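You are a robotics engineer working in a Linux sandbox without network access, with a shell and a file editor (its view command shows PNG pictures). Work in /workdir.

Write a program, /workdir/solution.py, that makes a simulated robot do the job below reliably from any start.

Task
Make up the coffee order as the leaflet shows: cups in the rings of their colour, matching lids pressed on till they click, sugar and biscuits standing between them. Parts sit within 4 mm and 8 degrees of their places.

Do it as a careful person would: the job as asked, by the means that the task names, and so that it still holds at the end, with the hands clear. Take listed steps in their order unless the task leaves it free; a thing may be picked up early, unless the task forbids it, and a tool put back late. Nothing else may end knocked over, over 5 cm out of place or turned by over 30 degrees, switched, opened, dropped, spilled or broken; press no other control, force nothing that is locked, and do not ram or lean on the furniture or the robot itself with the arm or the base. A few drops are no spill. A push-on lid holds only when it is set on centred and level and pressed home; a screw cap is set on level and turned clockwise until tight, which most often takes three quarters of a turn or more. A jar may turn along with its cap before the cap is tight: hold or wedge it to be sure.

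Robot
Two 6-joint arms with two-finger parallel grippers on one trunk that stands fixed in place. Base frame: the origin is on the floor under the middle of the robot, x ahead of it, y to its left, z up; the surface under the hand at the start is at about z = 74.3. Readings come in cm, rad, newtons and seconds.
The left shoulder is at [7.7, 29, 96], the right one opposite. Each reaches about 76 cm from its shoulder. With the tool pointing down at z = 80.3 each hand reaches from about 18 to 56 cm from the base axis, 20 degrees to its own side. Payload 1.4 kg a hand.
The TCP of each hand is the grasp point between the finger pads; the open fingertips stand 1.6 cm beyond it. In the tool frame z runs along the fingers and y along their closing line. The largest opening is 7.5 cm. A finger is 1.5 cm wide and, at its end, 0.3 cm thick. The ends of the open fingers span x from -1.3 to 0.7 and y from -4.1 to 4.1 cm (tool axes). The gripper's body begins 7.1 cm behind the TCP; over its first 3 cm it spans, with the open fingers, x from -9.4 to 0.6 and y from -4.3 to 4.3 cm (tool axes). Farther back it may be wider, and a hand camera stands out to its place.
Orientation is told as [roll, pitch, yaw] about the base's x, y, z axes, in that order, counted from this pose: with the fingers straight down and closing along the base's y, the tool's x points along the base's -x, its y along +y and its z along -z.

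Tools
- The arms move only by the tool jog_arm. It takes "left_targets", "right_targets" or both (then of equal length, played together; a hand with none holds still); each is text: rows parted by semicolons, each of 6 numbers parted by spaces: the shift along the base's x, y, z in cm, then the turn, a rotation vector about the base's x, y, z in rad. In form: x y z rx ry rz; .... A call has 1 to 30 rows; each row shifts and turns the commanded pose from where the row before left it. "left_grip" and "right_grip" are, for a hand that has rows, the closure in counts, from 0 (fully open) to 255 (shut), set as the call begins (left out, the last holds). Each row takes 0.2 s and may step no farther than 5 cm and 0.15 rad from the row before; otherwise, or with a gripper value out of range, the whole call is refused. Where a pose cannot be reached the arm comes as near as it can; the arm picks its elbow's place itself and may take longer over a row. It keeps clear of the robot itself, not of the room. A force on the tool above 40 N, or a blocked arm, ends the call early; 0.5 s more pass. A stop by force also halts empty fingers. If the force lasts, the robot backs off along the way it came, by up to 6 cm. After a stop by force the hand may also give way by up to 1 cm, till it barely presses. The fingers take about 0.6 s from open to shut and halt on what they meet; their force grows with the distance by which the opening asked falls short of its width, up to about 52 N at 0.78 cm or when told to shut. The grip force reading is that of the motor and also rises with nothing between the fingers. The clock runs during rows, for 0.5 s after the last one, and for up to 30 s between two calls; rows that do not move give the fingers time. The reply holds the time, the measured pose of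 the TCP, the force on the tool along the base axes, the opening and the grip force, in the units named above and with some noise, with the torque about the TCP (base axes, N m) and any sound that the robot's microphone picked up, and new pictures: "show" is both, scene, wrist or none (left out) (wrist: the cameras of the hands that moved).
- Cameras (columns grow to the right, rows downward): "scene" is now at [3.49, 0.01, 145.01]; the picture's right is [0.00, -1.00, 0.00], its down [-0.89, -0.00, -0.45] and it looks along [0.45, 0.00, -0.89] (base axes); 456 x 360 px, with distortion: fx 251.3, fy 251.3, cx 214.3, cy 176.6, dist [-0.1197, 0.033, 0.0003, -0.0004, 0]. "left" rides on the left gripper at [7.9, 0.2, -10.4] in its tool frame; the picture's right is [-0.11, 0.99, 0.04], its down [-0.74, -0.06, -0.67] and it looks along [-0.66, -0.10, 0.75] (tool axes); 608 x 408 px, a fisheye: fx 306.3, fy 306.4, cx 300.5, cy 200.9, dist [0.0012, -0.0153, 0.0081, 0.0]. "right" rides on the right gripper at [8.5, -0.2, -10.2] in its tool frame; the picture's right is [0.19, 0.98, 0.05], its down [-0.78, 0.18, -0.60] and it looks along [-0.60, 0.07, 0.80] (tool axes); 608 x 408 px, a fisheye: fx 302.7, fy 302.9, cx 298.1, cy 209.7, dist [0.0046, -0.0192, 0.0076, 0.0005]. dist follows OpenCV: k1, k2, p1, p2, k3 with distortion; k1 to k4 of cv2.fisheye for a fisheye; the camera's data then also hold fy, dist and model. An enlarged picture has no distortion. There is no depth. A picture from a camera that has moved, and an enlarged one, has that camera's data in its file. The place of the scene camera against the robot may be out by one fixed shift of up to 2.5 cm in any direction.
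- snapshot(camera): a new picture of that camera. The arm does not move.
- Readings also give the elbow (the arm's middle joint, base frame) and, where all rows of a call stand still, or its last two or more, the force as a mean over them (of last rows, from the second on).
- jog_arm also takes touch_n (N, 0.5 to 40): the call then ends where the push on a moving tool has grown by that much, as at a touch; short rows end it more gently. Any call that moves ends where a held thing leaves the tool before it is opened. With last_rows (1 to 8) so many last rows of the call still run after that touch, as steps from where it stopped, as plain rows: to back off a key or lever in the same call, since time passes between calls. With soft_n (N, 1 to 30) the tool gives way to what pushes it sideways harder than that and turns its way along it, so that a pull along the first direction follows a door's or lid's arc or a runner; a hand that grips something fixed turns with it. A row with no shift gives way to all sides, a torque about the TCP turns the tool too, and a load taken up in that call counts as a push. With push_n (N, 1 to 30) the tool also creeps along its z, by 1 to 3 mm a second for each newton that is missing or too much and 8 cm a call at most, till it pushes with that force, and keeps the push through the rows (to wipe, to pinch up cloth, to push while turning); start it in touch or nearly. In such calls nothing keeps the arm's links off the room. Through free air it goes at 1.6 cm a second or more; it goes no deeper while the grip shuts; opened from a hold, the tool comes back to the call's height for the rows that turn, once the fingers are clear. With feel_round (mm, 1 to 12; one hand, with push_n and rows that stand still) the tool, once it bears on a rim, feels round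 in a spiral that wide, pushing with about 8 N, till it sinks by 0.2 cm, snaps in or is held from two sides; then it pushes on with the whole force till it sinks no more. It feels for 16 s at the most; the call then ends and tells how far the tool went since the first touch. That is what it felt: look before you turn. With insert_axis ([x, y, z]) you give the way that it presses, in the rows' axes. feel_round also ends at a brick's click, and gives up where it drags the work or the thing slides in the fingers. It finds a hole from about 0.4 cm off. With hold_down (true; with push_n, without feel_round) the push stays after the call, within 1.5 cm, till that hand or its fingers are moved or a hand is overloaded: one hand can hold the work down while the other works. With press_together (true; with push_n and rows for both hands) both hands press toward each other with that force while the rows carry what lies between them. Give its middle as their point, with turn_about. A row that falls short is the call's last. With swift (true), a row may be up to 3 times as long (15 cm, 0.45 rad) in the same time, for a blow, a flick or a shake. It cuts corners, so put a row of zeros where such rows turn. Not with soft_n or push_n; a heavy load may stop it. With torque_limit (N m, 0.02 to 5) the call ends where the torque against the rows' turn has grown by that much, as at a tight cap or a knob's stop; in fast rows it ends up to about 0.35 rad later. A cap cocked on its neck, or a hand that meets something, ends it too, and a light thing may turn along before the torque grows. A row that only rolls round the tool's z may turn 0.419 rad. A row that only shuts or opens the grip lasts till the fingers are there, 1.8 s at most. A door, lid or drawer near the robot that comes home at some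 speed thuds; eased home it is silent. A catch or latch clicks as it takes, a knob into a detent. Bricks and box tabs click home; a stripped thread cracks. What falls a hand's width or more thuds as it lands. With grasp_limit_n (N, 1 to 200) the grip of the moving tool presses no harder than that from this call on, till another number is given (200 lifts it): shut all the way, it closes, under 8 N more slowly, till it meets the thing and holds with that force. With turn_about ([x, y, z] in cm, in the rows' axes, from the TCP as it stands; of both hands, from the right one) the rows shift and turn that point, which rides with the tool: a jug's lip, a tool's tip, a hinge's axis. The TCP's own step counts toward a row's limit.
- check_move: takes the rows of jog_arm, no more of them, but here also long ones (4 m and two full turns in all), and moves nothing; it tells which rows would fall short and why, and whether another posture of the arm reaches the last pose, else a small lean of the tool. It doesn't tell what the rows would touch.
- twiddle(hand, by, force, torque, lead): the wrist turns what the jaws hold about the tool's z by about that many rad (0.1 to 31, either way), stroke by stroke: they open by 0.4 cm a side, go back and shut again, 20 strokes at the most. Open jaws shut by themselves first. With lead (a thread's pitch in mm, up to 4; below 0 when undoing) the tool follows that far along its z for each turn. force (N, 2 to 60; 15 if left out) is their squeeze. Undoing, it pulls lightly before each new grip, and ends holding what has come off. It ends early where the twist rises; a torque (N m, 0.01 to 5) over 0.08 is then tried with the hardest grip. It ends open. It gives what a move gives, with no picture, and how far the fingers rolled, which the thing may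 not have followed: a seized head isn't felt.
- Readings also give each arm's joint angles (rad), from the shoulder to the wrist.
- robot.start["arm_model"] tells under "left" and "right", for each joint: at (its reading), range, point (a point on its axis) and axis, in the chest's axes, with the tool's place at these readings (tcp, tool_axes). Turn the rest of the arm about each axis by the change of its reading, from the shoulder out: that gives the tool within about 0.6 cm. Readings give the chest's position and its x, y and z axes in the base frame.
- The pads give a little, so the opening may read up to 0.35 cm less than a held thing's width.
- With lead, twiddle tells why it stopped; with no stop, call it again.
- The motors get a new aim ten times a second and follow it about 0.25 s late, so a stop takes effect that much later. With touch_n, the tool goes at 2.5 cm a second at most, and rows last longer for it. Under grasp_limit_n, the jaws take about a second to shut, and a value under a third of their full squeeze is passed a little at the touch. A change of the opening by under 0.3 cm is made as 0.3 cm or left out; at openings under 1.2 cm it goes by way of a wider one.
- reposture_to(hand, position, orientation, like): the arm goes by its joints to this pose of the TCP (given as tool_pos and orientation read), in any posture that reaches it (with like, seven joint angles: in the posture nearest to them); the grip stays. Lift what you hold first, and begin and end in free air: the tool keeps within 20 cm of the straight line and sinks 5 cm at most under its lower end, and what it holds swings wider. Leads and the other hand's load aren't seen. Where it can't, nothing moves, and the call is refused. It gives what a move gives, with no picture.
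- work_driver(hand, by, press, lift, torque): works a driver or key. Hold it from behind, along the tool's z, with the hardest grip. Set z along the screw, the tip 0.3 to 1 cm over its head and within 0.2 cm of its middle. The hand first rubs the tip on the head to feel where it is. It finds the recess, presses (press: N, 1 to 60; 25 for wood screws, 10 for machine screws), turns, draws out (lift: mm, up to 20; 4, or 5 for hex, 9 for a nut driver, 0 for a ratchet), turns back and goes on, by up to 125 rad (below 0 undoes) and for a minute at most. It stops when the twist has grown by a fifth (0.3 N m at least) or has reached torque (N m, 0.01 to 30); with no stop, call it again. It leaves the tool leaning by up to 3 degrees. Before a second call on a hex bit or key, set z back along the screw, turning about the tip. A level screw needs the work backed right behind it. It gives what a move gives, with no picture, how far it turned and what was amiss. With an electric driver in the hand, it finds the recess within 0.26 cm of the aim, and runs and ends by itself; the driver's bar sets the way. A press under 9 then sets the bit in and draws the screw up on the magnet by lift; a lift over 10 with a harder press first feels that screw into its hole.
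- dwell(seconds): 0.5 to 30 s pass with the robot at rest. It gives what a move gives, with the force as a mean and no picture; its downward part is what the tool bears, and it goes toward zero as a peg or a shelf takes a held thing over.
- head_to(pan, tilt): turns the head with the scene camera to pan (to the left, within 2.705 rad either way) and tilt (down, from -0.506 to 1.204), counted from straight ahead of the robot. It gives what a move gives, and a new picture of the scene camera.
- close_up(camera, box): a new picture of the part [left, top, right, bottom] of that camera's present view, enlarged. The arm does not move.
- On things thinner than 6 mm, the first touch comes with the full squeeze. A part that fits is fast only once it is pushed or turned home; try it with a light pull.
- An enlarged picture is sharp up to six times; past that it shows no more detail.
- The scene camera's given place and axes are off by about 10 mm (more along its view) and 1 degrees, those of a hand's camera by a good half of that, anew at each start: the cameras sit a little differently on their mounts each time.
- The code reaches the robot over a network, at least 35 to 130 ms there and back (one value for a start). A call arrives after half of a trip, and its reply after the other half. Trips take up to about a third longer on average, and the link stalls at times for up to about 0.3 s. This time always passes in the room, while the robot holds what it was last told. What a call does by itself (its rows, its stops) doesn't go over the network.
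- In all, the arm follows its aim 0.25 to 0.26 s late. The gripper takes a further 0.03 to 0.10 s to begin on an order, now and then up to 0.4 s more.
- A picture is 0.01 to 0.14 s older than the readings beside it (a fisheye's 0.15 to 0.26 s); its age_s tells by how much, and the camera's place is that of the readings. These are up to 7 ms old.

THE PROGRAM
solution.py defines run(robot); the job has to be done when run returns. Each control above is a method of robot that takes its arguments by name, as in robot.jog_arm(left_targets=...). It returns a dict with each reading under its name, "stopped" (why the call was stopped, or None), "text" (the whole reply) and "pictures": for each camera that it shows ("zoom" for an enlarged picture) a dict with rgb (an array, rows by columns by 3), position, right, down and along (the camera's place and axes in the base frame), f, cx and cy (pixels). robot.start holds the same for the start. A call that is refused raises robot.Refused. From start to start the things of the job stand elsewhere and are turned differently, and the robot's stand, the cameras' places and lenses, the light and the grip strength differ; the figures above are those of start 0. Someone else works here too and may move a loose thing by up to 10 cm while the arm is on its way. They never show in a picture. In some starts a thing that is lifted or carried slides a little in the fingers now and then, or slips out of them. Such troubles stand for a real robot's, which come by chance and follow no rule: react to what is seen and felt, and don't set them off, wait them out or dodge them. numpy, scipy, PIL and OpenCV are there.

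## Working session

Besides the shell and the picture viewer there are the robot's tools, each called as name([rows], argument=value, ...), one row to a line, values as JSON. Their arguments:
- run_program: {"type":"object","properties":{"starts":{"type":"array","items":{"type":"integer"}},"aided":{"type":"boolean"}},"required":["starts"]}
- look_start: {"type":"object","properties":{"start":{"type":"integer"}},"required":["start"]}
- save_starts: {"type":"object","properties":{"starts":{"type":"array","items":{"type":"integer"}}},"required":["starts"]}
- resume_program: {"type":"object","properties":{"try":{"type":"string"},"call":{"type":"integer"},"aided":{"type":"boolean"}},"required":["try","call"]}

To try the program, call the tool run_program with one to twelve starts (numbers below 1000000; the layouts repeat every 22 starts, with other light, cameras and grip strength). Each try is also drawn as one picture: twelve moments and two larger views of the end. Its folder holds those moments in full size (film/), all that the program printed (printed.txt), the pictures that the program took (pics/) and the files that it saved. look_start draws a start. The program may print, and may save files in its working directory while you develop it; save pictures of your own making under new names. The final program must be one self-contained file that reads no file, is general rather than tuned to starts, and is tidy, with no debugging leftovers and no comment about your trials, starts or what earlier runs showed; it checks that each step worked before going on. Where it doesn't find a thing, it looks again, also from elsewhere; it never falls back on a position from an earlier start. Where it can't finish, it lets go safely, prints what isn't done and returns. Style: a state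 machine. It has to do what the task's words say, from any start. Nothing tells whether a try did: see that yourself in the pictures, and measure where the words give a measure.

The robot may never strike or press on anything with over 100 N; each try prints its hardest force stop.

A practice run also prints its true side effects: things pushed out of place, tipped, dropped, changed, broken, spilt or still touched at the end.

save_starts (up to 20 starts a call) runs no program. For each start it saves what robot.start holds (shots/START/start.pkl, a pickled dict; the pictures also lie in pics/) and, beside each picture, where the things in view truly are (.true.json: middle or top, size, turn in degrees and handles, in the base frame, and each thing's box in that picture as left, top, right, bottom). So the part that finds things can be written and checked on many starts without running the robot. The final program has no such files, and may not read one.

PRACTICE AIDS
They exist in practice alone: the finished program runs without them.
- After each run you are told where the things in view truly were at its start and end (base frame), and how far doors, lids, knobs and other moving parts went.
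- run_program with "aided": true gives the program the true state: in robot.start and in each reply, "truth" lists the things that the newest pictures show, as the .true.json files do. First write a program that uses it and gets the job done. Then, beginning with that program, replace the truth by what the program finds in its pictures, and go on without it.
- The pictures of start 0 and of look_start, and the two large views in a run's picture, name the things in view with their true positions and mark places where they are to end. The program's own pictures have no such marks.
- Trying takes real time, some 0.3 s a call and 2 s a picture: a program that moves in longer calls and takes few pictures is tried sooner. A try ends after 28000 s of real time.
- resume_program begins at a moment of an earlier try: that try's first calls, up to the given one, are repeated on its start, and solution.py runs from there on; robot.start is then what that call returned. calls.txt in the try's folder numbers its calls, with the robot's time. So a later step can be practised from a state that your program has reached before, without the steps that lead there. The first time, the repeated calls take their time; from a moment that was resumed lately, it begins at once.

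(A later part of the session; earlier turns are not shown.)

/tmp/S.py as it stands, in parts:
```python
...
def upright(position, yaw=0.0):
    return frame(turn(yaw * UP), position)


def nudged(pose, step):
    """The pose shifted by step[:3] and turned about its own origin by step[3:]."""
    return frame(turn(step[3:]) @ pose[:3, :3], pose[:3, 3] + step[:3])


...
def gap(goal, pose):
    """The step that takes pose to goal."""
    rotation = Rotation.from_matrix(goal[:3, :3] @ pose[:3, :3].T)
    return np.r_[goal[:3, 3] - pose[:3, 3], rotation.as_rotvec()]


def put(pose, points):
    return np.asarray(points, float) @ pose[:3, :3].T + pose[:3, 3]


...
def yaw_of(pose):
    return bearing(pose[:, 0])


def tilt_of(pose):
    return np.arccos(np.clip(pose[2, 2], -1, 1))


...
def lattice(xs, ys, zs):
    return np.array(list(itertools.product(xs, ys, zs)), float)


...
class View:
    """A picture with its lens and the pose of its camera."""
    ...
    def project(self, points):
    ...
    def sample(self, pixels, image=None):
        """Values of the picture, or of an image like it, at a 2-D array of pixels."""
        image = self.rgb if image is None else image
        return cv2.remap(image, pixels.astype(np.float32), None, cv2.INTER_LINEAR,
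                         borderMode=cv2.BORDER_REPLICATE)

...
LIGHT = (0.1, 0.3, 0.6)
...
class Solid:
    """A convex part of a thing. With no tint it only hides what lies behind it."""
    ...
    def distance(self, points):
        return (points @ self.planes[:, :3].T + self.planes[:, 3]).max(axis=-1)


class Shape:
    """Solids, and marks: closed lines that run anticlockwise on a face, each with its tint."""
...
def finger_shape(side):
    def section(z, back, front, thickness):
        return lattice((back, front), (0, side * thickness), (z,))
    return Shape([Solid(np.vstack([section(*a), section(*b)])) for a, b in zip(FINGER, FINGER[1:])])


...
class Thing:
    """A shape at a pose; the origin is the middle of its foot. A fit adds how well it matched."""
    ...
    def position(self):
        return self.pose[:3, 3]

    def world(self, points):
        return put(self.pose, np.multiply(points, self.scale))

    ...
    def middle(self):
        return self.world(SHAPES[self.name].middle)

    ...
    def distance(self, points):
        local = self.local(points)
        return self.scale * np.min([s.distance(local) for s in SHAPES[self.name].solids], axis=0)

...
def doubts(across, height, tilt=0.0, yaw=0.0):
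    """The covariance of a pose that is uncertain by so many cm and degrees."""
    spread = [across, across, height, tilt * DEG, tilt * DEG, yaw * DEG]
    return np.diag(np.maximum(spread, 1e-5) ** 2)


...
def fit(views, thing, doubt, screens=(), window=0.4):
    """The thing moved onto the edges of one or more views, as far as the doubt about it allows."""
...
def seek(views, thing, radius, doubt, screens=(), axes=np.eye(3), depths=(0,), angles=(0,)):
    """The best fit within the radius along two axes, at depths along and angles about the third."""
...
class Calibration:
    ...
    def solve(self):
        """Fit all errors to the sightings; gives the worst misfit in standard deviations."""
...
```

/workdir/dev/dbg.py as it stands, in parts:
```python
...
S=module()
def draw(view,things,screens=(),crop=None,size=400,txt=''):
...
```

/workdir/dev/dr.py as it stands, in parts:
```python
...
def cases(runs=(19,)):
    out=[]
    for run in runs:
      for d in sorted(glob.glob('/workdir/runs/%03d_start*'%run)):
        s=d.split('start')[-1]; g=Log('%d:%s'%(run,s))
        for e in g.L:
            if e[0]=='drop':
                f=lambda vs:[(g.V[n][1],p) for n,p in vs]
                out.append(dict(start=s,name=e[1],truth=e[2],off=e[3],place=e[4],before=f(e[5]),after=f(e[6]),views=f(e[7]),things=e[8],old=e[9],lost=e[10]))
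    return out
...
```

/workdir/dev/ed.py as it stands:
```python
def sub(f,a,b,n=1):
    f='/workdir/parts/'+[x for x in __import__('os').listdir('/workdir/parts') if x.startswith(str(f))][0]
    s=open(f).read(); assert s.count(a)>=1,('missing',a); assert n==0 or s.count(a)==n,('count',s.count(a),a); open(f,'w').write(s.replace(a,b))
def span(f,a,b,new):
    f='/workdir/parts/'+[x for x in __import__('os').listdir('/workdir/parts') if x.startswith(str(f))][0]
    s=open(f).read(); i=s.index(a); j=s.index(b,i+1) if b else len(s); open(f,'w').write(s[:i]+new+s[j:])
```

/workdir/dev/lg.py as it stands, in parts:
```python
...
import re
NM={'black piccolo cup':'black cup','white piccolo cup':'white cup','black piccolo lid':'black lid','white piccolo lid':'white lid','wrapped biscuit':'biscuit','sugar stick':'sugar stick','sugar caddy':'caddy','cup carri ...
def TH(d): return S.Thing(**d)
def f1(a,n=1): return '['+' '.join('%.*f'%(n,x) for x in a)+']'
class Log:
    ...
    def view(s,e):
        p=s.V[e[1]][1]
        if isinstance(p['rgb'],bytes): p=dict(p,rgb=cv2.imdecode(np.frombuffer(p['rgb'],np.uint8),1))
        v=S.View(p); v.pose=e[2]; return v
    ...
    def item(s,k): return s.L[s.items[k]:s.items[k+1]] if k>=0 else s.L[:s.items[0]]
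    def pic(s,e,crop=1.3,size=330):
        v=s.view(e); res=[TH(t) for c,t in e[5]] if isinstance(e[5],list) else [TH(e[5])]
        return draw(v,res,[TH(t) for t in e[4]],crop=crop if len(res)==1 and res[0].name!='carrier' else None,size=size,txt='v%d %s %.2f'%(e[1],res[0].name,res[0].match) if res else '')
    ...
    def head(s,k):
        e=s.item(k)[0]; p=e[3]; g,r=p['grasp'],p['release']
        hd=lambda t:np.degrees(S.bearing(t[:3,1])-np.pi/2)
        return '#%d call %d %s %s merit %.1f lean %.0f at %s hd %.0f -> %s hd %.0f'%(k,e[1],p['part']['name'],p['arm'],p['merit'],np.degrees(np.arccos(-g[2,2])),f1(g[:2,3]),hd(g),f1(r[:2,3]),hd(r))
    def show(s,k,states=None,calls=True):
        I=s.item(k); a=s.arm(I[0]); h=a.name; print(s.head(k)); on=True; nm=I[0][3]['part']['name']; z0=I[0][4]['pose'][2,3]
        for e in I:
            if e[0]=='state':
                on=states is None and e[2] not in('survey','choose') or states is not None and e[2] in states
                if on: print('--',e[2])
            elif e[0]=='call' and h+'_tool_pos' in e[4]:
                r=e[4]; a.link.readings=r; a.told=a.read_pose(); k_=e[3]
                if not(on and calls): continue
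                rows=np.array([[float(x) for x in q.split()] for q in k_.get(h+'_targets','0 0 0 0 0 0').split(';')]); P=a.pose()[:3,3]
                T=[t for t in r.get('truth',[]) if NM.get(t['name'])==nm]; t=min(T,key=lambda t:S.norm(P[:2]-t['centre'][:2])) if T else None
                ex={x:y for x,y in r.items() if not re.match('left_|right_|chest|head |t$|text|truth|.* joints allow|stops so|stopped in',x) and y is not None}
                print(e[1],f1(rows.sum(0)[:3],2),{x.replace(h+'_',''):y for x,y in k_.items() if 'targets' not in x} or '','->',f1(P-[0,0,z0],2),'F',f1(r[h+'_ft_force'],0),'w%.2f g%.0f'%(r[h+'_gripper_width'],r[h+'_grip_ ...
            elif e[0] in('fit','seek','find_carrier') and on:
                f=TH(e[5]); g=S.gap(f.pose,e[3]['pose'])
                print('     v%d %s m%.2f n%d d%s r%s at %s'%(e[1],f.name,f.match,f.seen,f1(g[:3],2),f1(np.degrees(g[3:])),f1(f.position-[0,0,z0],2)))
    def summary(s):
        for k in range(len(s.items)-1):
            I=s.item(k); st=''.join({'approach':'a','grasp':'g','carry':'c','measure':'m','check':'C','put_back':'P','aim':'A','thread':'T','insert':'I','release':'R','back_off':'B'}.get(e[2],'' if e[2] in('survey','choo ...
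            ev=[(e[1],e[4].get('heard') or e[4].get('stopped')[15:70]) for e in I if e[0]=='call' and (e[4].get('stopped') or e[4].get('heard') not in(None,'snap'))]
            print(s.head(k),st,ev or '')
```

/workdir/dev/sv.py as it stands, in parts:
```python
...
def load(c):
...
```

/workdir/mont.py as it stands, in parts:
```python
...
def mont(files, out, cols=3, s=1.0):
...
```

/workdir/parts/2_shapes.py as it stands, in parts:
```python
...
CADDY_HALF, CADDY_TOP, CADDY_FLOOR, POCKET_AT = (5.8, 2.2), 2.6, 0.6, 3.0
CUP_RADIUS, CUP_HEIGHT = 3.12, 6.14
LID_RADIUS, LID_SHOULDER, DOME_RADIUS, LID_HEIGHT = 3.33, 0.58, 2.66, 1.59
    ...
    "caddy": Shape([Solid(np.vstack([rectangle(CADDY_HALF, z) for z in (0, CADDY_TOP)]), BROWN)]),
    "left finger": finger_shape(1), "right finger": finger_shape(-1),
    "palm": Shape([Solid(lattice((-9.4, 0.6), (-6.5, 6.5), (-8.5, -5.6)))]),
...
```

```bash
cd /workdir/dev && export OMP_NUM_THREADS=1 && python3 - <<'E'
s=open('lg.py').read()
i=s.index('    def summary(s):')
s=s[:i]+'''    def truth(s,I,j,name,p):
        T=next((e[4]['truth'] for e in I[j::-1] if e[0]=='call' and any(NM.get(t['name'])==name for t in e[4].get('truth',[]))),[])
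        T=[t for t in T if NM.get(t['name'])==name]
        return min(T,key=lambda t:S.norm(p-t['centre'])) if T else None
    def summary(s,all=True):
        for k in range(len(s.items)-1):
            I=s.item(k); st=''.join({'approach':'a','grasp':'g','carry':'c','measure':'m','check':'C','put_back':'P','aim':'A','thread':'T','insert':'I','release':'R','back_off':'B','trace':'t','hand_over':'H','DROP':'!','search':'s'}.get(e[2],'' if e[2] in('survey','choose','finish') else '('+e[2]+')') for e in I if e[0]=='state')
            ev=[(e[1],e[4].get('heard') or e[4].get('stopped')[15:60]) for e in I if e[0]=='call' and (e[4].get('stopped') or e[4].get('heard') not in(None,'snap'))]
            if '!' in st: ev=[x for x in ev if x[1]!='thud']
            loc=''
            for j,e in enumerate(I):
                if e[0]=='locate':
                    f=TH(e[5]); t=s.truth(I,j,f.name,f.middle())
                    loc+=' <m%.2f t%.0f %s T%s%s>'%(f.match,np.degrees(S.tilt_of(f.pose)),f1(f.middle(),0),t and f1(t['centre'],0),t and t.get('tilt',''))
            if all or loc or ev or st not in('agcmAIRC','agcmATIRC','agcmAAIRC','agcmAATIRC'):
                p=I[0][3]; print('#%d c%d %s %s m%.1f t%.0f l%.0f>%.0f'%(k,I[0][1],p['part']['name'],p['arm'][0],p['merit'],np.degrees(S.tilt_of(p['part']['pose'])),np.degrees(np.arccos(-p['grasp'][2,2])),np.degrees(np.arccos(-p['release'][2,2]))),st,ev or '',loc)
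    def locpics(s,k,size=300):
        ims=[]
        for e in s.item(k):
            if e[0]=='locate':
                ims+=[draw(s.view((0,n,p)),[TH(e[5])],[TH(t) for t in e[4]],size=size,txt='v%d'%n) for n,p in e[1][-3:]]
        return ims
'''
open('lg.py','w').write(s)
E
cat > sm.py <<'E'
from lg import *
for d in sorted(glob.glob('/workdir/runs/%03d_start*'%int(sys.argv[1]))):
    r=d.split('/')[-1].replace('_start',':')
    if len(sys.argv)>2 and r.split(':')[1] not in sys.argv[2:]: continue
    print('==',r); Log(r).summary(False)
E
python3 sm.py 20
```

```text
== 020:154
#4 c220 white lid r m2.0 t0 l20>20 ag!cBt   <m0.74 t1 [46 -18 75] T[47 -19 75]0>
#6 c301 white lid r m1.5 t0 l20>20 agccBt [(318, '9 (right hand): the held thing left the tool;')]  <m0.65 t0 [38 -20 75] T[38 -21 75]0>
#7 c335 white lid r m2.0 t0 l20>20 ag!cBt   <m0.83 t180 [40 -20 75] T[41 -21 75]180>
#8 c369 white lid r m1.6 t180 l0>90 agcmH  
#9 c386 white lid l m1.2 t91 l71>30 agcmAIR  
#14 c620 sugar stick l m1.8 t0 l25>25 ag!cBt   <m0.95 t90 [36 -5 78] T[37 -6 78]>
#15 c655 sugar stick r m0.3 t90 l30>60 agcmAIRt   <m0.97 t0 [30 -30 78] T[30 -31 78]>
#16 c699 sugar stick r m1.8 t0 l15>15 agcmATmAATmATmATIRC  
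#18 c899 biscuit l m1.5 t0 l20>20 ag!cBt   <m0.90 t0 [45 7 78] T[45 6 78]0>
== 020:155
#4 c217 white lid r m2.0 t0 l20>20 ag!cBt   <m0.66 t0 [43 -9 74] T[44 -10 74]0>
#8 c385 black lid l m1.8 t0 l20>20 ag!cBt   <m0.70 t0 [42 26 74] T[43 26 74]0>
#10 c463 sugar stick l m2.0 t0 l20>20 ag!cBt   <m0.94 t0 [54 26 77] T[54 25 77]>
#11 c499 sugar stick l m2.0 t0 l20>20 agcmAATmATIRC  
#13 c656 biscuit l m1.6 t0 l25>25 ag!cBt   <m0.80 t0 [53 10 80] T[53 10 79]0>
== 020:156
#4 c219 white lid r m2.0 t0 l20>20 ag!cBt   <m0.67 t0 [46 -8 74] T[47 -8 74]0>
#6 c307 white lid r m1.6 t0 l30>30 agcmAAAIRC  
#7 c364 black lid l m2.0 t0 l20>20 ag!cBt   <m0.79 t28 [42 20 76] T[44 20 75]28>
#8 c397 black lid l m1.6 t28 l28>6 agcmAIR  
#11 c524 sugar stick l m2.0 t0 l20>20 ag!cBt   <m0.88 t0 [47 17 80] T[49 17 79]>
#14 c686 biscuit l m1.7 t0 l25>25 ag!cBt   <m0.76 t90 [41 7 78] T[42 8 77]90>
#15 c722 biscuit l m0.2 t90 l30>30 agcmAIRt   <m0.78 t90 [36 -19 75] T[37 -19 75]90>
#16 c767 biscuit r m1.2 t90 l48>42 agcmAIRt   <m0.92 t0 [37 -24 77] T[38 -25 77]0>
#18 c872 biscuit r m1.3 t0 l38>38 agcmAAAIRC  
== 020:157
#2 c140 white cup l m2.0 t0 l20>20 agBt   <m0.93 t0 [32 -16 77] T[32 -16 77]0>
#3 c165 white cup r m2.0 t0 l20>20 ag!cBt   <m0.79 t82 [34 -13 76] T[34 -14 76]82>
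#4 c200 white cup r m1.3 t82 l47>36 agcmAIR  
#7 c323 black lid l m2.0 t0 l20>20 ag!cBt   <m0.75 t2 [43 29 75] T[44 28 75]0>
#10 c447 white lid r m2.0 t0 l20>20 ag!cBt   <m0.65 t0 [38 -19 75] T[38 -20 75]0>
#12 c524 white lid r m2.0 t0 l20>20 agcmAImAIRC  
#13 c589 sugar stick l m1.4 t0 l34>34 ag!cBt   <m0.90 t0 [46 5 80] T[46 4 80]>
#16 c744 biscuit l m1.4 t0 l34>34 ag!cBtss   <m0.77 t90 [44 13 75] T[44 12 75]90>
== 020:158
#1 c87 white cup l m1.8 t0 l25>25 agPcBt [(101, '9 (left hand): the held thing left the tool; ')]  <m0.95 t0 [25 -20 77] T[24 -20 78]0>
#5 c253 white lid r m2.0 t0 l20>20 ag!cBt   <m0.73 t33 [35 -14 77] T[35 -13 77]34>
#6 c287 white lid l m1.7 t33 l30>42 agcmAIR  
#8 c368 white lid r m1.4 t0 l20>20 aB  
#9 c379 white lid r m1.6 t0 l30>30 aB  
#10 c388 white lid r m1.3 t0 l38>38 aB  
#11 c397 black lid l m2.0 t0 l20>20 ag!cBt   <m0.67 t49 [42 13 77] T[41 14 77]49>
#12 c431 black lid l m1.4 t49 l68>48 agcmAIR  
#14 c515 black lid r m1.6 t0 l20>20 agcmAAIRCs  
#15 c579 white lid r m1.3 t0 l38>38 aBs  
#16 c602 white lid r m1.4 t0 l20>20 agBts   <m0.46 t0 [20 -44 75] T[20 -44 75]0>
#17 c645 white lid r m1.5 t0 l20>20 agBts   <m0.21 t0 [13 50 75] T[34 -6 81]0> <m0.45 t0 [20 -44 75] T[20 -44 75]0>
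#18 c696 white lid r m1.5 t0 l20>20 agBts   <m0.46 t0 [20 -44 75] T[20 -44 75]0>
#19 c739 white lid r m1.5 t0 l20>20 agBt   <m0.43 t0 [20 -44 75] T[20 -44 75]0>
#20 c768 sugar stick r m2.0 t0 l20>20 ag!cBt   <m1.00 t0 [42 -11 78] T[41 -11 78]>
#23 c934 biscuit l m1.7 t0 l20>20 ag!cBt   <m0.71 t90 [52 6 75] T[51 7 75]90>
#24 c970 biscuit r m0.8 t90 l36>54 agcmAIRt   <m0.85 t0 [30 -20 78] T[30 -20 78]0>
== 020:159
#1 c83 white cup l m1.4 t0 l34>34 ag!cBt   <m0.92 t0 [48 9 80] T[48 10 80]0>
#5 c249 white lid r m1.6 t0 l30>30 ag!cBt   <m0.63 t0 [48 -11 75] T[48 -11 74]0>
#9 c414 black lid l m1.8 t0 l20>20 ag!cBt   <m0.73 t34 [49 5 79] T[49 5 79]36>
#10 c448 black lid l m1.8 t34 l34>0 agcmAIR  
#13 c594 sugar stick l m1.6 t0 l30>30 ag!cBt   <m1.00 t90 [51 6 77] T[51 6 77]>
#14 c629 sugar stick l m0.3 t90 l30>60 agcmAIRt   <m0.88 t0 [42 -15 77] T[42 -15 77]>
#17 c786 biscuit r m1.6 t0 l30>30 ag!cBt   <m0.92 t0 [50 -7 77] T[50 -7 77]0>
```

```bash
cd /workdir/dev && export OMP_NUM_THREADS=1 && python3 - <<'E'
from lg import *
g=Log('20:158')
for k in (8,9,10,15): print(g.head(k))
g.show(16,states=['approach','grasp'])
g.show(1,states=['grasp'])
g2=Log('20:157'); g2.show(2,states=['grasp'])
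ims=g.locpics(16)+g2.locpics(16)
e=[e for e in g.item(8) if e[0]=='scan'][-1]; ims.append(draw(g.view(e),[TH(t) for t in g.item(9)[0][6]],size=300))
ims+=[g.pic(e,size=300) for e in g.item(16) if e[0]=='seek'][2:3]
mont(ims,'/workdir/v/a.png',4)
E
```

```text
#8 call 368 white lid right merit 1.4 lean 20 at [24.2 -35.2] hd -83 -> [26.4 -3.3] hd 52
#9 call 379 white lid right merit 1.6 lean 30 at [60.6 -10.3] hd 24 -> [26.5 -3.6] hd 76
#10 call 388 white lid right merit 1.3 lean 38 at [62.5 -6.0] hd 24 -> [26.4 -3.8] hd 76
#15 call 579 white lid right merit 1.3 lean 38 at [64.7 -28.9] hd 37 -> [26.6 -3.7] hd 76
#16 call 602 white lid right merit 1.4 lean 20 at [19.8 -43.8] hd -109 -> [26.6 -3.2] hd 52
-- approach
603 [-0.15 2.11 -5.95] {'grip': 43} -> [20.00 -45.81 19.95] F [1 -1 1] w6.30 g0 T[19.6 -43.9 75.2]0 
604 [-0.15 2.11 -5.95] {'grip': 43} -> [20.02 -43.84 14.12] F [1 -0 -0] w6.30 g0 T[19.6 -43.9 75.2]0 
605 [0.01 -0.09 -7.24]  -> [20.01 -43.84 13.44] F [0 -1 1] w6.30 g0 T[19.6 -43.9 75.2]0 {'right hand out of reach, approached as far as the arm can': "row 2 (row 2: the arm would meet the robot's body; short by 1.2 cm and 0.0 rad)"}
     v217 white lid m0.92 n44 d[0.27 -0.07 0.08] r[-0.0 0.0 0.0] at [19.97 -44.20 0.08]
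607 [0.07 -0.19 -8.15]  -> [20.01 -43.85 13.44] F [-1 -1 2] w6.30 g0 T[19.6 -43.9 75.2]0 {'right hand out of reach, approached as far as the arm can': "row 3 (row 3: the arm would meet the robot's body; short by 0.5 cm and 0.0 rad)"}
     v218 white lid m0.92 n44 d[0.00 0.00 0.08] r[-0.0 0.0 0.0] at [19.97 -44.20 0.08]
609 [0.12 -0.13 -9.17]  -> [20.01 -43.85 13.44] F [-0 -1 0] w6.30 g0 T[19.6 -43.9 75.2]0 {'right hand out of reach, approached as far as the arm can': "row 3 (row 3: the arm would meet the robot's body; short by 0.5 cm and 0.0 rad)"}
     v219 white lid m0.92 n44 d[0.00 0.00 0.08] r[-0.0 0.0 0.0] at [19.97 -44.20 0.08]
611 [-0.04 -0.01 -9.93]  -> [20.01 -43.85 13.44] F [-1 -2 0] w6.30 g0 T[19.6 -43.9 75.2]0 {'right hand out of reach, approached as far as the arm can': "row 3 (row 3: the arm would meet the robot's body; short by 0.4 cm and 0.0 rad)"}
-- grasp
612 [-0.16 0.12 -1.16]  -> [20.01 -43.85 13.44] F [-1 -0 1] w6.30 g0 T[19.6 -43.9 75.2]0 {'right hand out of reach, approached as far as the arm can': "row 2 (row 2: the arm would meet the robot's body; short by 0.5 cm and 0.0 rad)"}
#1 call 87 white cup left merit 1.8 lean 25 at [25.3 -19.0] hd -81 -> [26.5 -2.7] hd -68
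-- grasp
96 [-0.04 -0.02 -0.99]  -> [25.39 -19.12 7.28] F [-0 0 1] w7.50 g0 T[24.7 -18.9 77.5]0 
97 [-0.04 -0.02 -0.99]  -> [25.41 -19.17 6.27] F [0 0 2] w7.50 g0 T[24.7 -18.9 77.5]0 
98 [-0.01 -0.01 -0.32]  -> [25.42 -19.13 5.95] F [-0 0 -1] w7.50 g0 T[24.7 -18.9 77.5]0 
99 [0.00 0.00 0.00] {'grasp_limit_n': 12, 'grip': 255} -> [25.42 -19.02 5.75] F [0 -2 2] w5.92 g12 T[24.7 -18.9 77.5]0 
100 [0.10 -0.10 3.01]  -> [25.27 -18.67 7.40] F [-1 -1 -1] w5.92 g12 T[24.5 -18.4 79.1]1 
101 [0.11 0.06 7.73]  -> [25.55 -19.07 14.81] F [2 -6 1] w2.98 g0 T[24.5 -19.8 77.5]0 {'stopped': 'stopped in row 9 (left hand): the held thing left the tool; the commanded pose is now the measured one'}
     v46 white cup m0.38 n26 d[-0.02 0.28 0.01] r[0.1 0.1 -0.0] at [25.59 -19.25 9.08]
     v46 white cup m0.66 n31 d[0.78 -3.72 -1.24] r[17.5 -1.7 0.7] at [26.39 -23.26 7.82]
#2 call 140 white cup left merit 2.0 lean 20 at [31.7 -15.4] hd -61 -> [34.3 4.9] hd -42
-- grasp
149 [-0.07 -0.06 -1.00]  -> [31.76 -15.41 7.25] F [1 0 1] w7.50 g0 T[31.6 -16.5 76.8]0 
```

View /workdir/v/a.png

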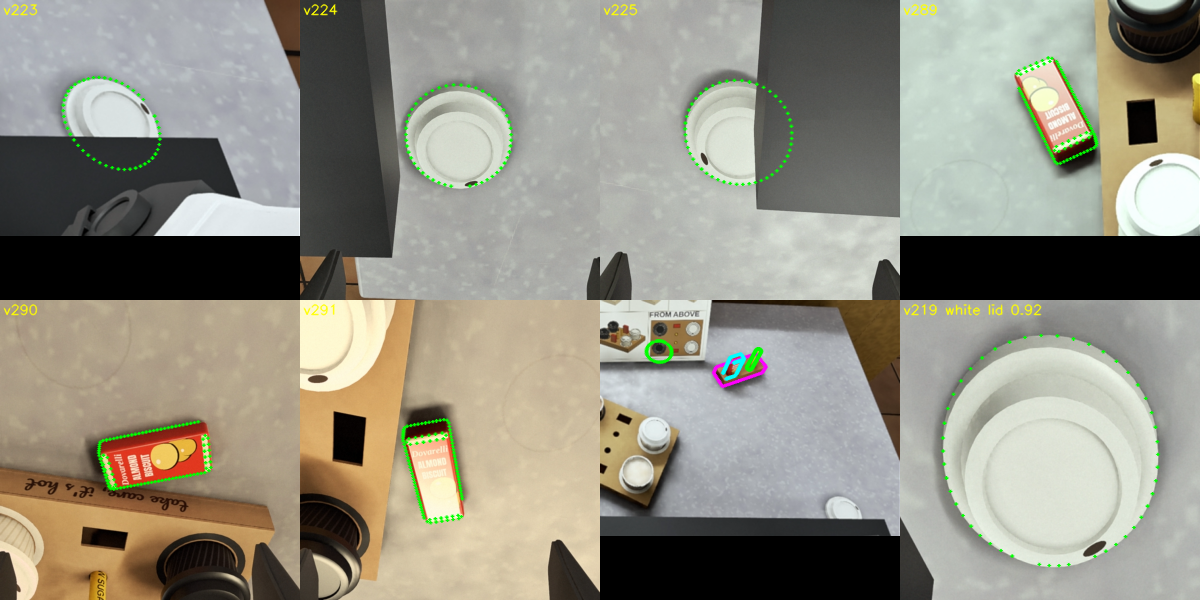

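```bash
cd /workdir/dev && export OMP_NUM_THREADS=1 && python3 - <<'E'
from lg import *
import json
for f in sorted(glob.glob('/workdir/shots/*/pics/*.true.json')):
    for t in (lambda j:j if isinstance(j,list) else j.get('things',[]))(json.load(open(f))):
        if t['name']=='leaflet' and 'scene' in f: print(f.split('/')[3],{k:v for k,v in t.items() if k not in('name','box')})
ims=[]; lag={}
for d in sorted(glob.glob('/workdir/runs/018_start11*')+glob.glob('/workdir/runs/020_start*')):
    g=Log(d.split('/')[-1].replace('_start',':'))
    if '018' in d:
        T=[t for e in g.L if e[0]=='call' for t in e[4].get('truth',[]) if t['name']=='leaflet']; c=g.item(0)[0][4]
        print(d[-3:],T and (T[0]['centre'],T[0].get('size'),T[0].get('turn'),T[0].get('tilt')),f1(c['pose'][:3,3]))
        n=next(n for n,(c,p) in g.V.items() if c>0); ims.append(draw(g.view((0,n,np.eye(4))),[],size=300,txt=d[-3:]))
    for k in range(len(g.items)-1):
        I=g.item(k); h=I[0][3]['arm']; st=None; z=None; acc=0; m=0
        if S.tilt_of(I[0][3]['part']['pose'])>.1: continue
        for e in I:
            if e[0]=='state': st=e[2]
            if e[0]=='call' and h+'_targets' in e[3]:
                zz=e[4][h+'_tool_pos'][2]
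                if st=='grasp':
                    if h+'_grip' in e[3]: break
                    acc+=zz-z-sum(float(q.split()[2]) for q in e[3][h+'_targets'].split(';')[1:]); m=max(m,acc)
                z=zz
        lag.setdefault(I[0][3]['part']['name'].split()[-1],[]).append(m)
for k,v in lag.items(): print(k,len(v),np.sort(v)[-8:],np.median(v))
mont(ims,'/workdir/v/a.png',4)
E
```

```text
0 {'centre': [67.3, -2.8, 87.7], 'size': [42.5, 19.5, 26.8], 'yaw': -99.0, 'tilt': 0, 'foot_top_z': [74.3, 101.1]}
22 {'centre': [67.3, -2.8, 87.7], 'size': [42.5, 19.5, 26.8], 'yaw': -99.0, 'tilt': 0, 'foot_top_z': [74.3, 101.1]}
27 {'centre': [75.4, 7.0, 86.2], 'size': [39.6, 18.2, 25.0], 'yaw': -92.0, 'tilt': 0, 'foot_top_z': [73.7, 98.7]}
30 {'centre': [68.4, 2.9, 86.9], 'size': [43.8, 20.1, 27.6], 'yaw': -90.0, 'tilt': 0, 'foot_top_z': [73.0, 100.7]}
4 {'centre': [66.1, -1.1, 86.8], 'size': [39.3, 18.0, 24.8], 'yaw': -88.0, 'tilt': 0, 'foot_top_z': [74.4, 99.2]}
44 {'centre': [67.3, -2.8, 87.7], 'size': [42.5, 19.5, 26.8], 'yaw': -99.0, 'tilt': 0, 'foot_top_z': [74.3, 101.1]}
6 {'centre': [75.2, -9.1, 87.3], 'size': [44.4, 20.4, 28.0], 'yaw': -89.0, 'tilt': 0, 'foot_top_z': [73.3, 101.4]}
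7 {'centre': [66.2, 0.4, 87.9], 'size': [45.3, 20.8, 28.6], 'yaw': -100.0, 'tilt': 0, 'foot_top_z': [73.6, 102.2]}
8 {'centre': [68.4, 2.9, 86.9], 'size': [43.8, 20.1, 27.6], 'yaw': -90.0, 'tilt': 0, 'foot_top_z': [73.0, 100.7]}
9 {'centre': [70.2, 5.8, 85.9], 'size': [39.4, 18.1, 24.9], 'yaw': -93.0, 'tilt': 0, 'foot_top_z': [73.4, 98.3]}
110 ([67.3, -2.8, 87.7], [42.5, 19.5, 26.8], None, 0) [35.1 -2.3 74.4]
111 ([74.9, 5.1, 86.1], [41.0, 18.8, 25.9], None, 0) [46.7 9.5 73.3]
112 ([76.5, 6.4, 85.8], [39.8, 18.3, 25.1], None, 0) [40.5 6.4 73.5]
113 ([79.1, 11.1, 88.2], [45.3, 20.8, 28.6], None, 0) [43.6 0.4 73.6]Traceback (most recent call last):
  File "<stdin>", line 8, in <module>
  File "/workdir/dev/lg.py", line 9, in __init__
    s.L,s.V,s.start=pickle.load(open(d+'/log.pkl','rb'))
                                ~~~~^^^^^^^^^^^^^^^^^^^
FileNotFoundError: [Errno 2] No such file or directory: '/workdir/runs/018_start114/log.pkl'
```

View /workdir/v/a.png

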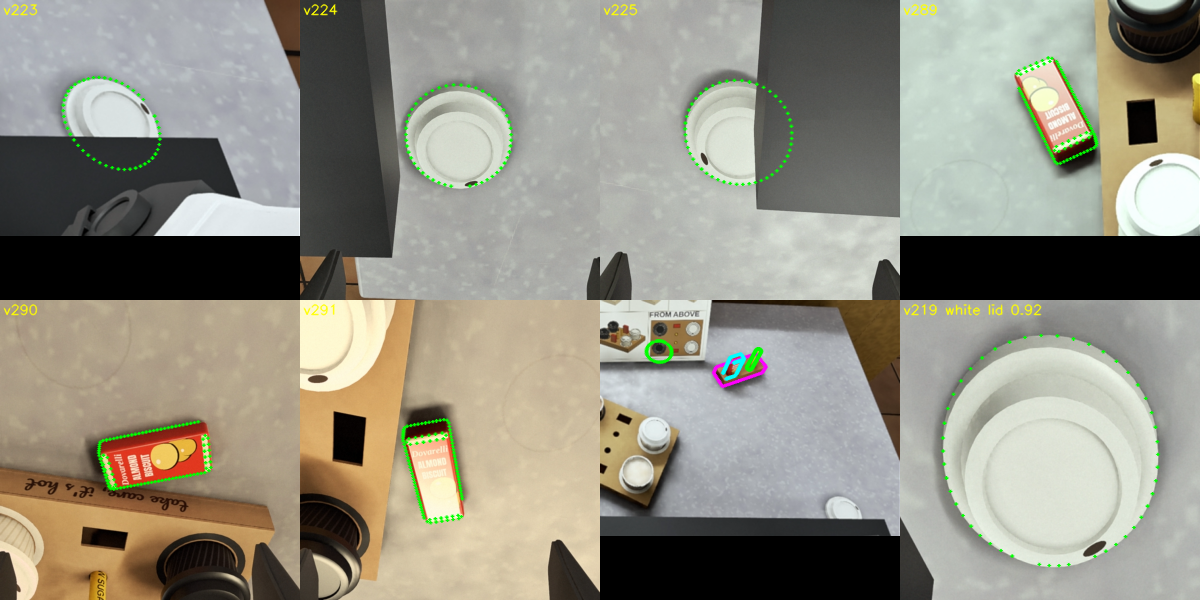

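```bash
cd /workdir/dev && export OMP_NUM_THREADS=1 && python3 - <<'E'
from lg import *
ims=[]; lag={}
for d in sorted(glob.glob('/workdir/runs/018_start11[0-35-9]')+glob.glob('/workdir/runs/020_start*')):
    g=Log(d.split('/')[-1].replace('_start',':'))
    if d[-3:] in('110','111','113','116','117','158'):
        n=next(n for n,(c,p) in g.V.items() if c>0); ims.append(draw(g.view((0,n,np.eye(4))),[],size=400,txt=d[-3:]))
    for k in range(len(g.items)-1):
        I=g.item(k); h=I[0][3]['arm']; st=None; z=None; acc=0; m=0
        if S.tilt_of(I[0][3]['part']['pose'])>.1: continue
        for e in I:
            if e[0]=='state': st=e[2]
            if e[0]=='call' and h+'_targets' in e[3]:
                zz=e[4][h+'_tool_pos'][2]
                if st=='grasp':
                    if h+'_grip' in e[3]: break
                    acc+=zz-z-sum(float(q.split()[2]) for q in e[3][h+'_targets'].split(';')[1:]); m=max(m,acc)
                z=zz
        lag.setdefault(I[0][3]['part']['name'].split()[-1],[]).append(m)
for k,v in lag.items(): print(k,len(v),np.sort(v)[-8:],np.median(v))
mont(ims,'/workdir/v/a.png',3)
E
```

```text
cup 68 [0.25 0.27 0.27 0.39 0.45 0.46 0.52 0.76] 0.07485999999999599
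lid 84 [0.77 0.83 0.83 0.88 1.01 1.01 1.01 1.01] 0.06701000000000652
stick 36 [0.25 0.27 0.28 0.31 0.32 0.35 0.39 0.6 ] 0.12393000000000459
biscuit 34 [0.24 0.27 0.27 0.31 0.37 0.47 0.48 0.68] 0.15839999999999377
```

View /workdir/v/a.png

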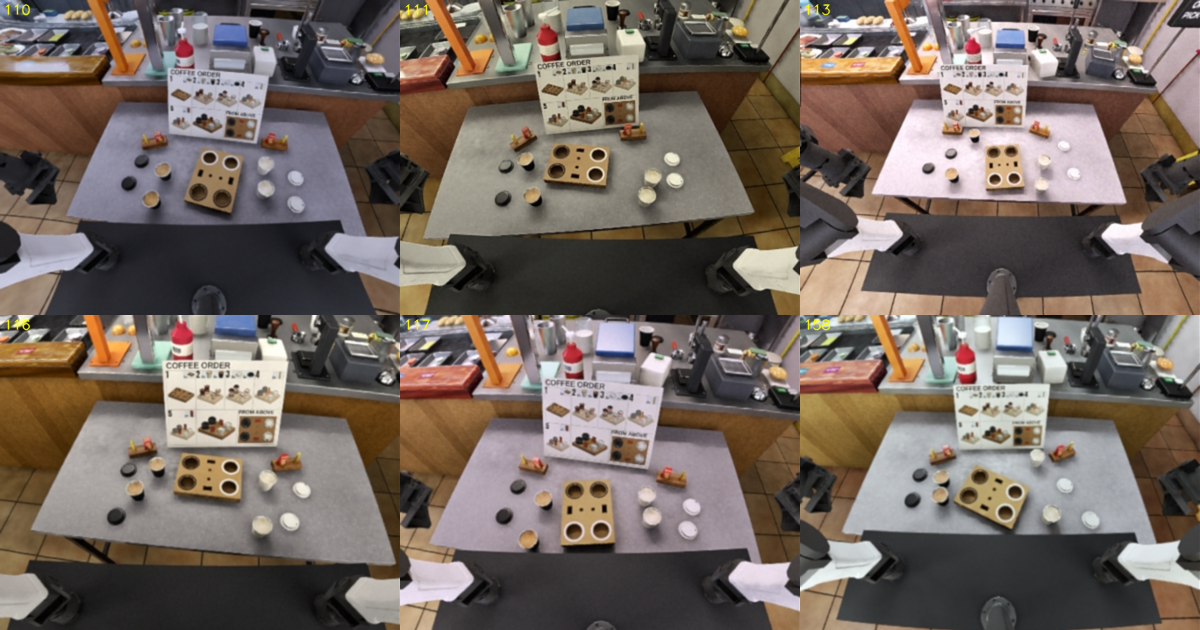

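```bash
cd /workdir/dev && export OMP_NUM_THREADS=1 && python3 - <<'E'
from lg import *
g=Log('20:158'); e=[e for e in g.item(16) if e[0]=='locate'][0]; V=[g.view((0,n,p)) for n,p in e[1][-3:]]
def ray(v,x,y): return v.pose[:3,3],v.ray(np.array([x,y])*max(v.size)/300)
def tri(rs):
    A=sum(np.eye(3)-np.outer(d,d) for o,d in rs); b=sum((np.eye(3)-np.outer(d,d))@o for o,d in rs); p=np.linalg.solve(A,b); return p,[S.norm(np.cross(p-o,d)) for o,d in rs]
print([v.size for v in V]); print(tri([ray(V[0],218,139),ray(V[1],91,258),ray(V[2],157,209)]))
E
python3 - <<'E'
from ed import *
sub(2,'''    "left finger": finger_shape(1)''','''    "leaflet": Shape([Solid(lattice((0, 1), (-1, 1), (0, 1))[[0, 2, 4, 5, 6, 7]] * LEAFLET_SIZE)],
                     [(np.array([(0, -1, 0), (1, -1, 1), (1, 1, 1), (0, 1, 0)]) * LEAFLET_SIZE, LIGHT)],
                     looseness=0.3),
    "left finger": finger_shape(1)''')
sub(2,'''CUP_RADIUS, CUP_HEIGHT =''','''LEAFLET_SIZE = (18.7, 21.1, 26.6)
CUP_RADIUS, CUP_HEIGHT =''')
E
cat > t60.py <<'E'
from lg import *
import os
if not os.path.exists('/tmp/leaf.pkl'):
    D=[]
    for d in sorted(glob.glob('/workdir/runs/01[789]_start*')+glob.glob('/workdir/runs/020_start*')):
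        try: g=Log(d.split('/')[-1].replace('_start',':'))
        except Exception: continue
        e=next(e for e in g.L if e[0]=='scan'); v=g.view(e); err=S.gap(v.pose,v.told)
        n=next(n for n,(c,p) in g.V.items() if c>0); v=g.view((0,n,np.eye(4))); p=dict(g.V[n][1]); 
        if isinstance(p['rgb'],bytes): p['rgb']=cv2.imdecode(np.frombuffer(p['rgb'],np.uint8),1)
        T=lambda nm:next(t for e in g.L if e[0]=='call' for t in e[4].get('truth',[]) if t['name']==nm); c=TH(g.item(0)[0][4])
        plans=[g.item(k)[0][3] for k in range(len(g.items)-1)]
        D.append((d.split('start')[-1],p,S.nudged(v.told,err),T('leaflet'),c.world(1.5*S.UP)-T('cup carrier')['centre'],g.item(0)[0][4],plans))
    pickle.dump(D,open('/tmp/leaf.pkl','wb'))
D=pickle.load(open('/tmp/leaf.pkl','rb')); ims=[]
import time
for i,(s,p,pose,t,off,c,plans) in enumerate(D):
    v=S.View(p); v.pose=pose; c=TH(c); t0=time.time()
    F=[S.seek(v,S.Thing('leaflet',S.upright((63,0,c.position[2])),sc),16,S.doubts(2,0,0,4),angles=np.arange(-15,16,5)*S.DEG) for sc in (0.93,0.965,1,1.035,1.07)]
    F=[S.fit(v,f,S.doubts(2,0,0,4),window=2) for f in F]
    f=max(F,key=lambda f:f.match)
    ctr=np.array(t['centre'])+off; yaw=np.radians(t['yaw']+90); foot=ctr[:2]-t['size'][1]/2*np.array([np.cos(yaw),np.sin(yaw)])
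    cl=min(f.distance(S.put(q[k],np.vstack([S.HAND_POINTS,S.lattice((0,),(-3,3),(1.6,))]))).min() for q in plans for k in('grasp','release'))
    print(s,'m%.2f'%f.match,f1(f.position[:2]-foot),'y%.0f s%.2f c%.1f'%(np.degrees(S.yaw_of(f.pose)-yaw),f.scale*42.2/t['size'][0],cl),end=' | ' if i%3!=2 else '\n')
    if i%4==0: ims.append(draw(v,[f],size=300,crop=1.5,txt=s))
print(time.time()-t0)
mont(ims[:8],'/workdir/v/a.png',4)
E
python3 t60.py
```

```text
[array([456, 360]), array([608, 608]), array([608, 608])]
(array([ 16.63, -43.56,  85.87]), [np.float64(0.13941869899670675), np.float64(0.10164898416851752), np.float64(0.039757644936980835)])
88 m0.81 [0.3 -1.7] y-0 s0.92 c2.6 | 89 m0.68 [0.3 -0.9] y-1 s0.96 c6.2 | 90 m0.51 [11.7 1.7] y-2 s1.13 c10.3
91 m0.63 [0.8 -1.4] y-1 s0.93 c3.6 | 92 m0.49 [12.7 -1.2] y6 s1.15 c13.2 | 93 m0.63 [-9.5 -4.5] y3 s1.10 c1.4
94 m0.87 [0.4 1.5] y1 s0.95 c3.8 | 95 m0.63 [1.0 3.6] y1 s0.87 c1.7 | 96 m0.79 [0.5 -1.7] y-0 s0.93 c5.9
97 m0.69 [0.4 0.6] y0 s1.03 c8.5 | 110 m0.80 [0.8 2.2] y1 s0.92 c4.3 | 111 m0.66 [0.4 0.0] y0 s1.03 c4.6
112 m0.55 [11.4 1.7] y-3 s1.13 c15.5 | 113 m0.67 [0.8 -1.5] y-0 s0.93 c3.5 | 115 m0.63 [-9.6 -4.1] y2 s1.10 c1.7
116 m0.85 [0.2 1.3] y1 s0.95 c3.9 | 117 m0.63 [15.0 3.3] y7 s0.93 c17.9 | 118 m0.84 [0.4 -1.8] y-1 s0.93 c5.8
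119 m0.68 [0.4 0.4] y0 s1.03 c8.5 | 5 m0.52 [-11.4 -4.7] y-1 s1.14 c0.4 | 8 m0.60 [-9.2 0.4] y-0 s0.93 c-5.9
132 m0.81 [0.7 2.2] y1 s0.93 c12.7 | 133 m0.75 [-2.8 0.1] y0 s0.99 c3.4 | 134 m0.69 [0.4 0.4] y0 s1.02 c6.9
135 m0.68 [0.7 -1.3] y0 s0.93 c3.6 | 136 m0.59 [19.0 4.3] y-0 s1.00 c20.5 | 137 m0.56 [-9.6 -4.1] y2 s1.10 c1.8
138 m0.72 [0.4 1.4] y1 s0.95 c4.0 | 139 m0.62 [14.9 3.3] y8 s0.93 c17.8 | 140 m0.82 [0.5 2.6] y0 s0.93 c13.0
141 m0.66 [0.4 0.4] y-0 s1.03 c8.5 | 154 m0.75 [0.8 2.0] y1 s0.92 c4.4 | 155 m0.68 [0.1 -0.6] y-1 s0.96 c6.1
156 m0.67 [-2.7 0.5] y-1 s0.99 c4.3 | 157 m0.66 [0.1 -0.6] y2 s0.96 c5.6 | 158 m0.50 [12.7 -1.4] y5 s1.15 c6.2
159 m0.66 [-2.6 0.2] y-0 s0.99 c5.1 | 0.46387600898742676
```

View /workdir/v/a.png

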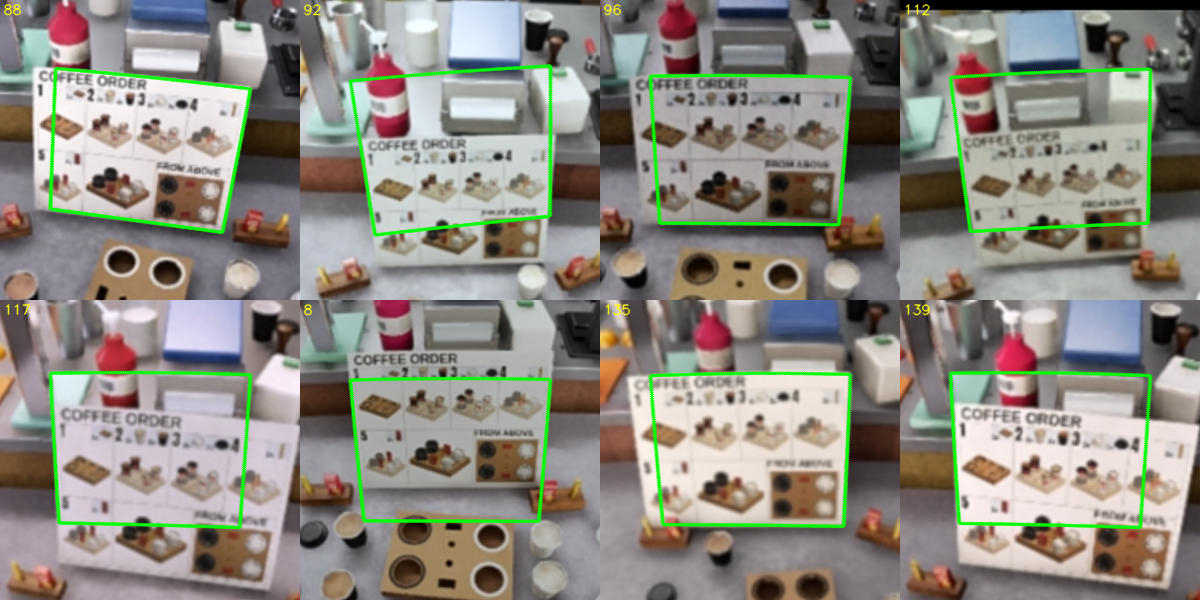

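```bash
cd /workdir/dev && export OMP_NUM_THREADS=1 && python3 - <<'E'
from lg import *
D=pickle.load(open('/tmp/leaf.pkl','rb')); ims=[]
for s,p,pose,t,off,c,plans in D:
    v=S.View(p); v.pose=pose; v.rgb=p['rgb'].astype(np.float32); ctr=np.array(t['centre'])+off; yaw=np.radians(t['yaw']+90); foot=ctr[:2]-t['size'][1]/2*np.array([np.cos(yaw),np.sin(yaw)])
    L=S.Thing('leaflet',S.upright((*foot,c['pose'][2,3]),yaw),t['size'][0]/42.2)
    z,y=np.meshgrid(np.arange(29,-2,-.1),np.arange(24,-24,-.1),indexing='ij')
    ims.append(v.sample(v.project(L.world(np.dstack([z*.7,y,z])))))
A=np.array(ims); m=A.mean(0)
def br(a): return np.clip((a[...,0]-a[...,2])/(a[...,0]+a[...,2]+9),0,1)
print([int(100*br(a)[195:265,290:420].mean()) for a in A])
out=[np.ascontiguousarray(x.astype(np.uint8)[...,::-1]) for x in [m]+[A[i] for i in (1,3,6,9,13)]]
mont([cv2.resize(o,None,fx=.85,fy=.85) if i else o[:,:] for i,o in enumerate(out)],'/workdir/v/a.png',3)
E
```

```text
[21, 32, 19, 15, 21, 20, 23, 22, 27, 23, 19, 29, 26, 27, 22, 24, 22, 24, 27, 32, 25, 22, 27, 24, 25, 23, 24, 24, 29, 22, 23, 14, 28, 17, 19, 23, 18]
```

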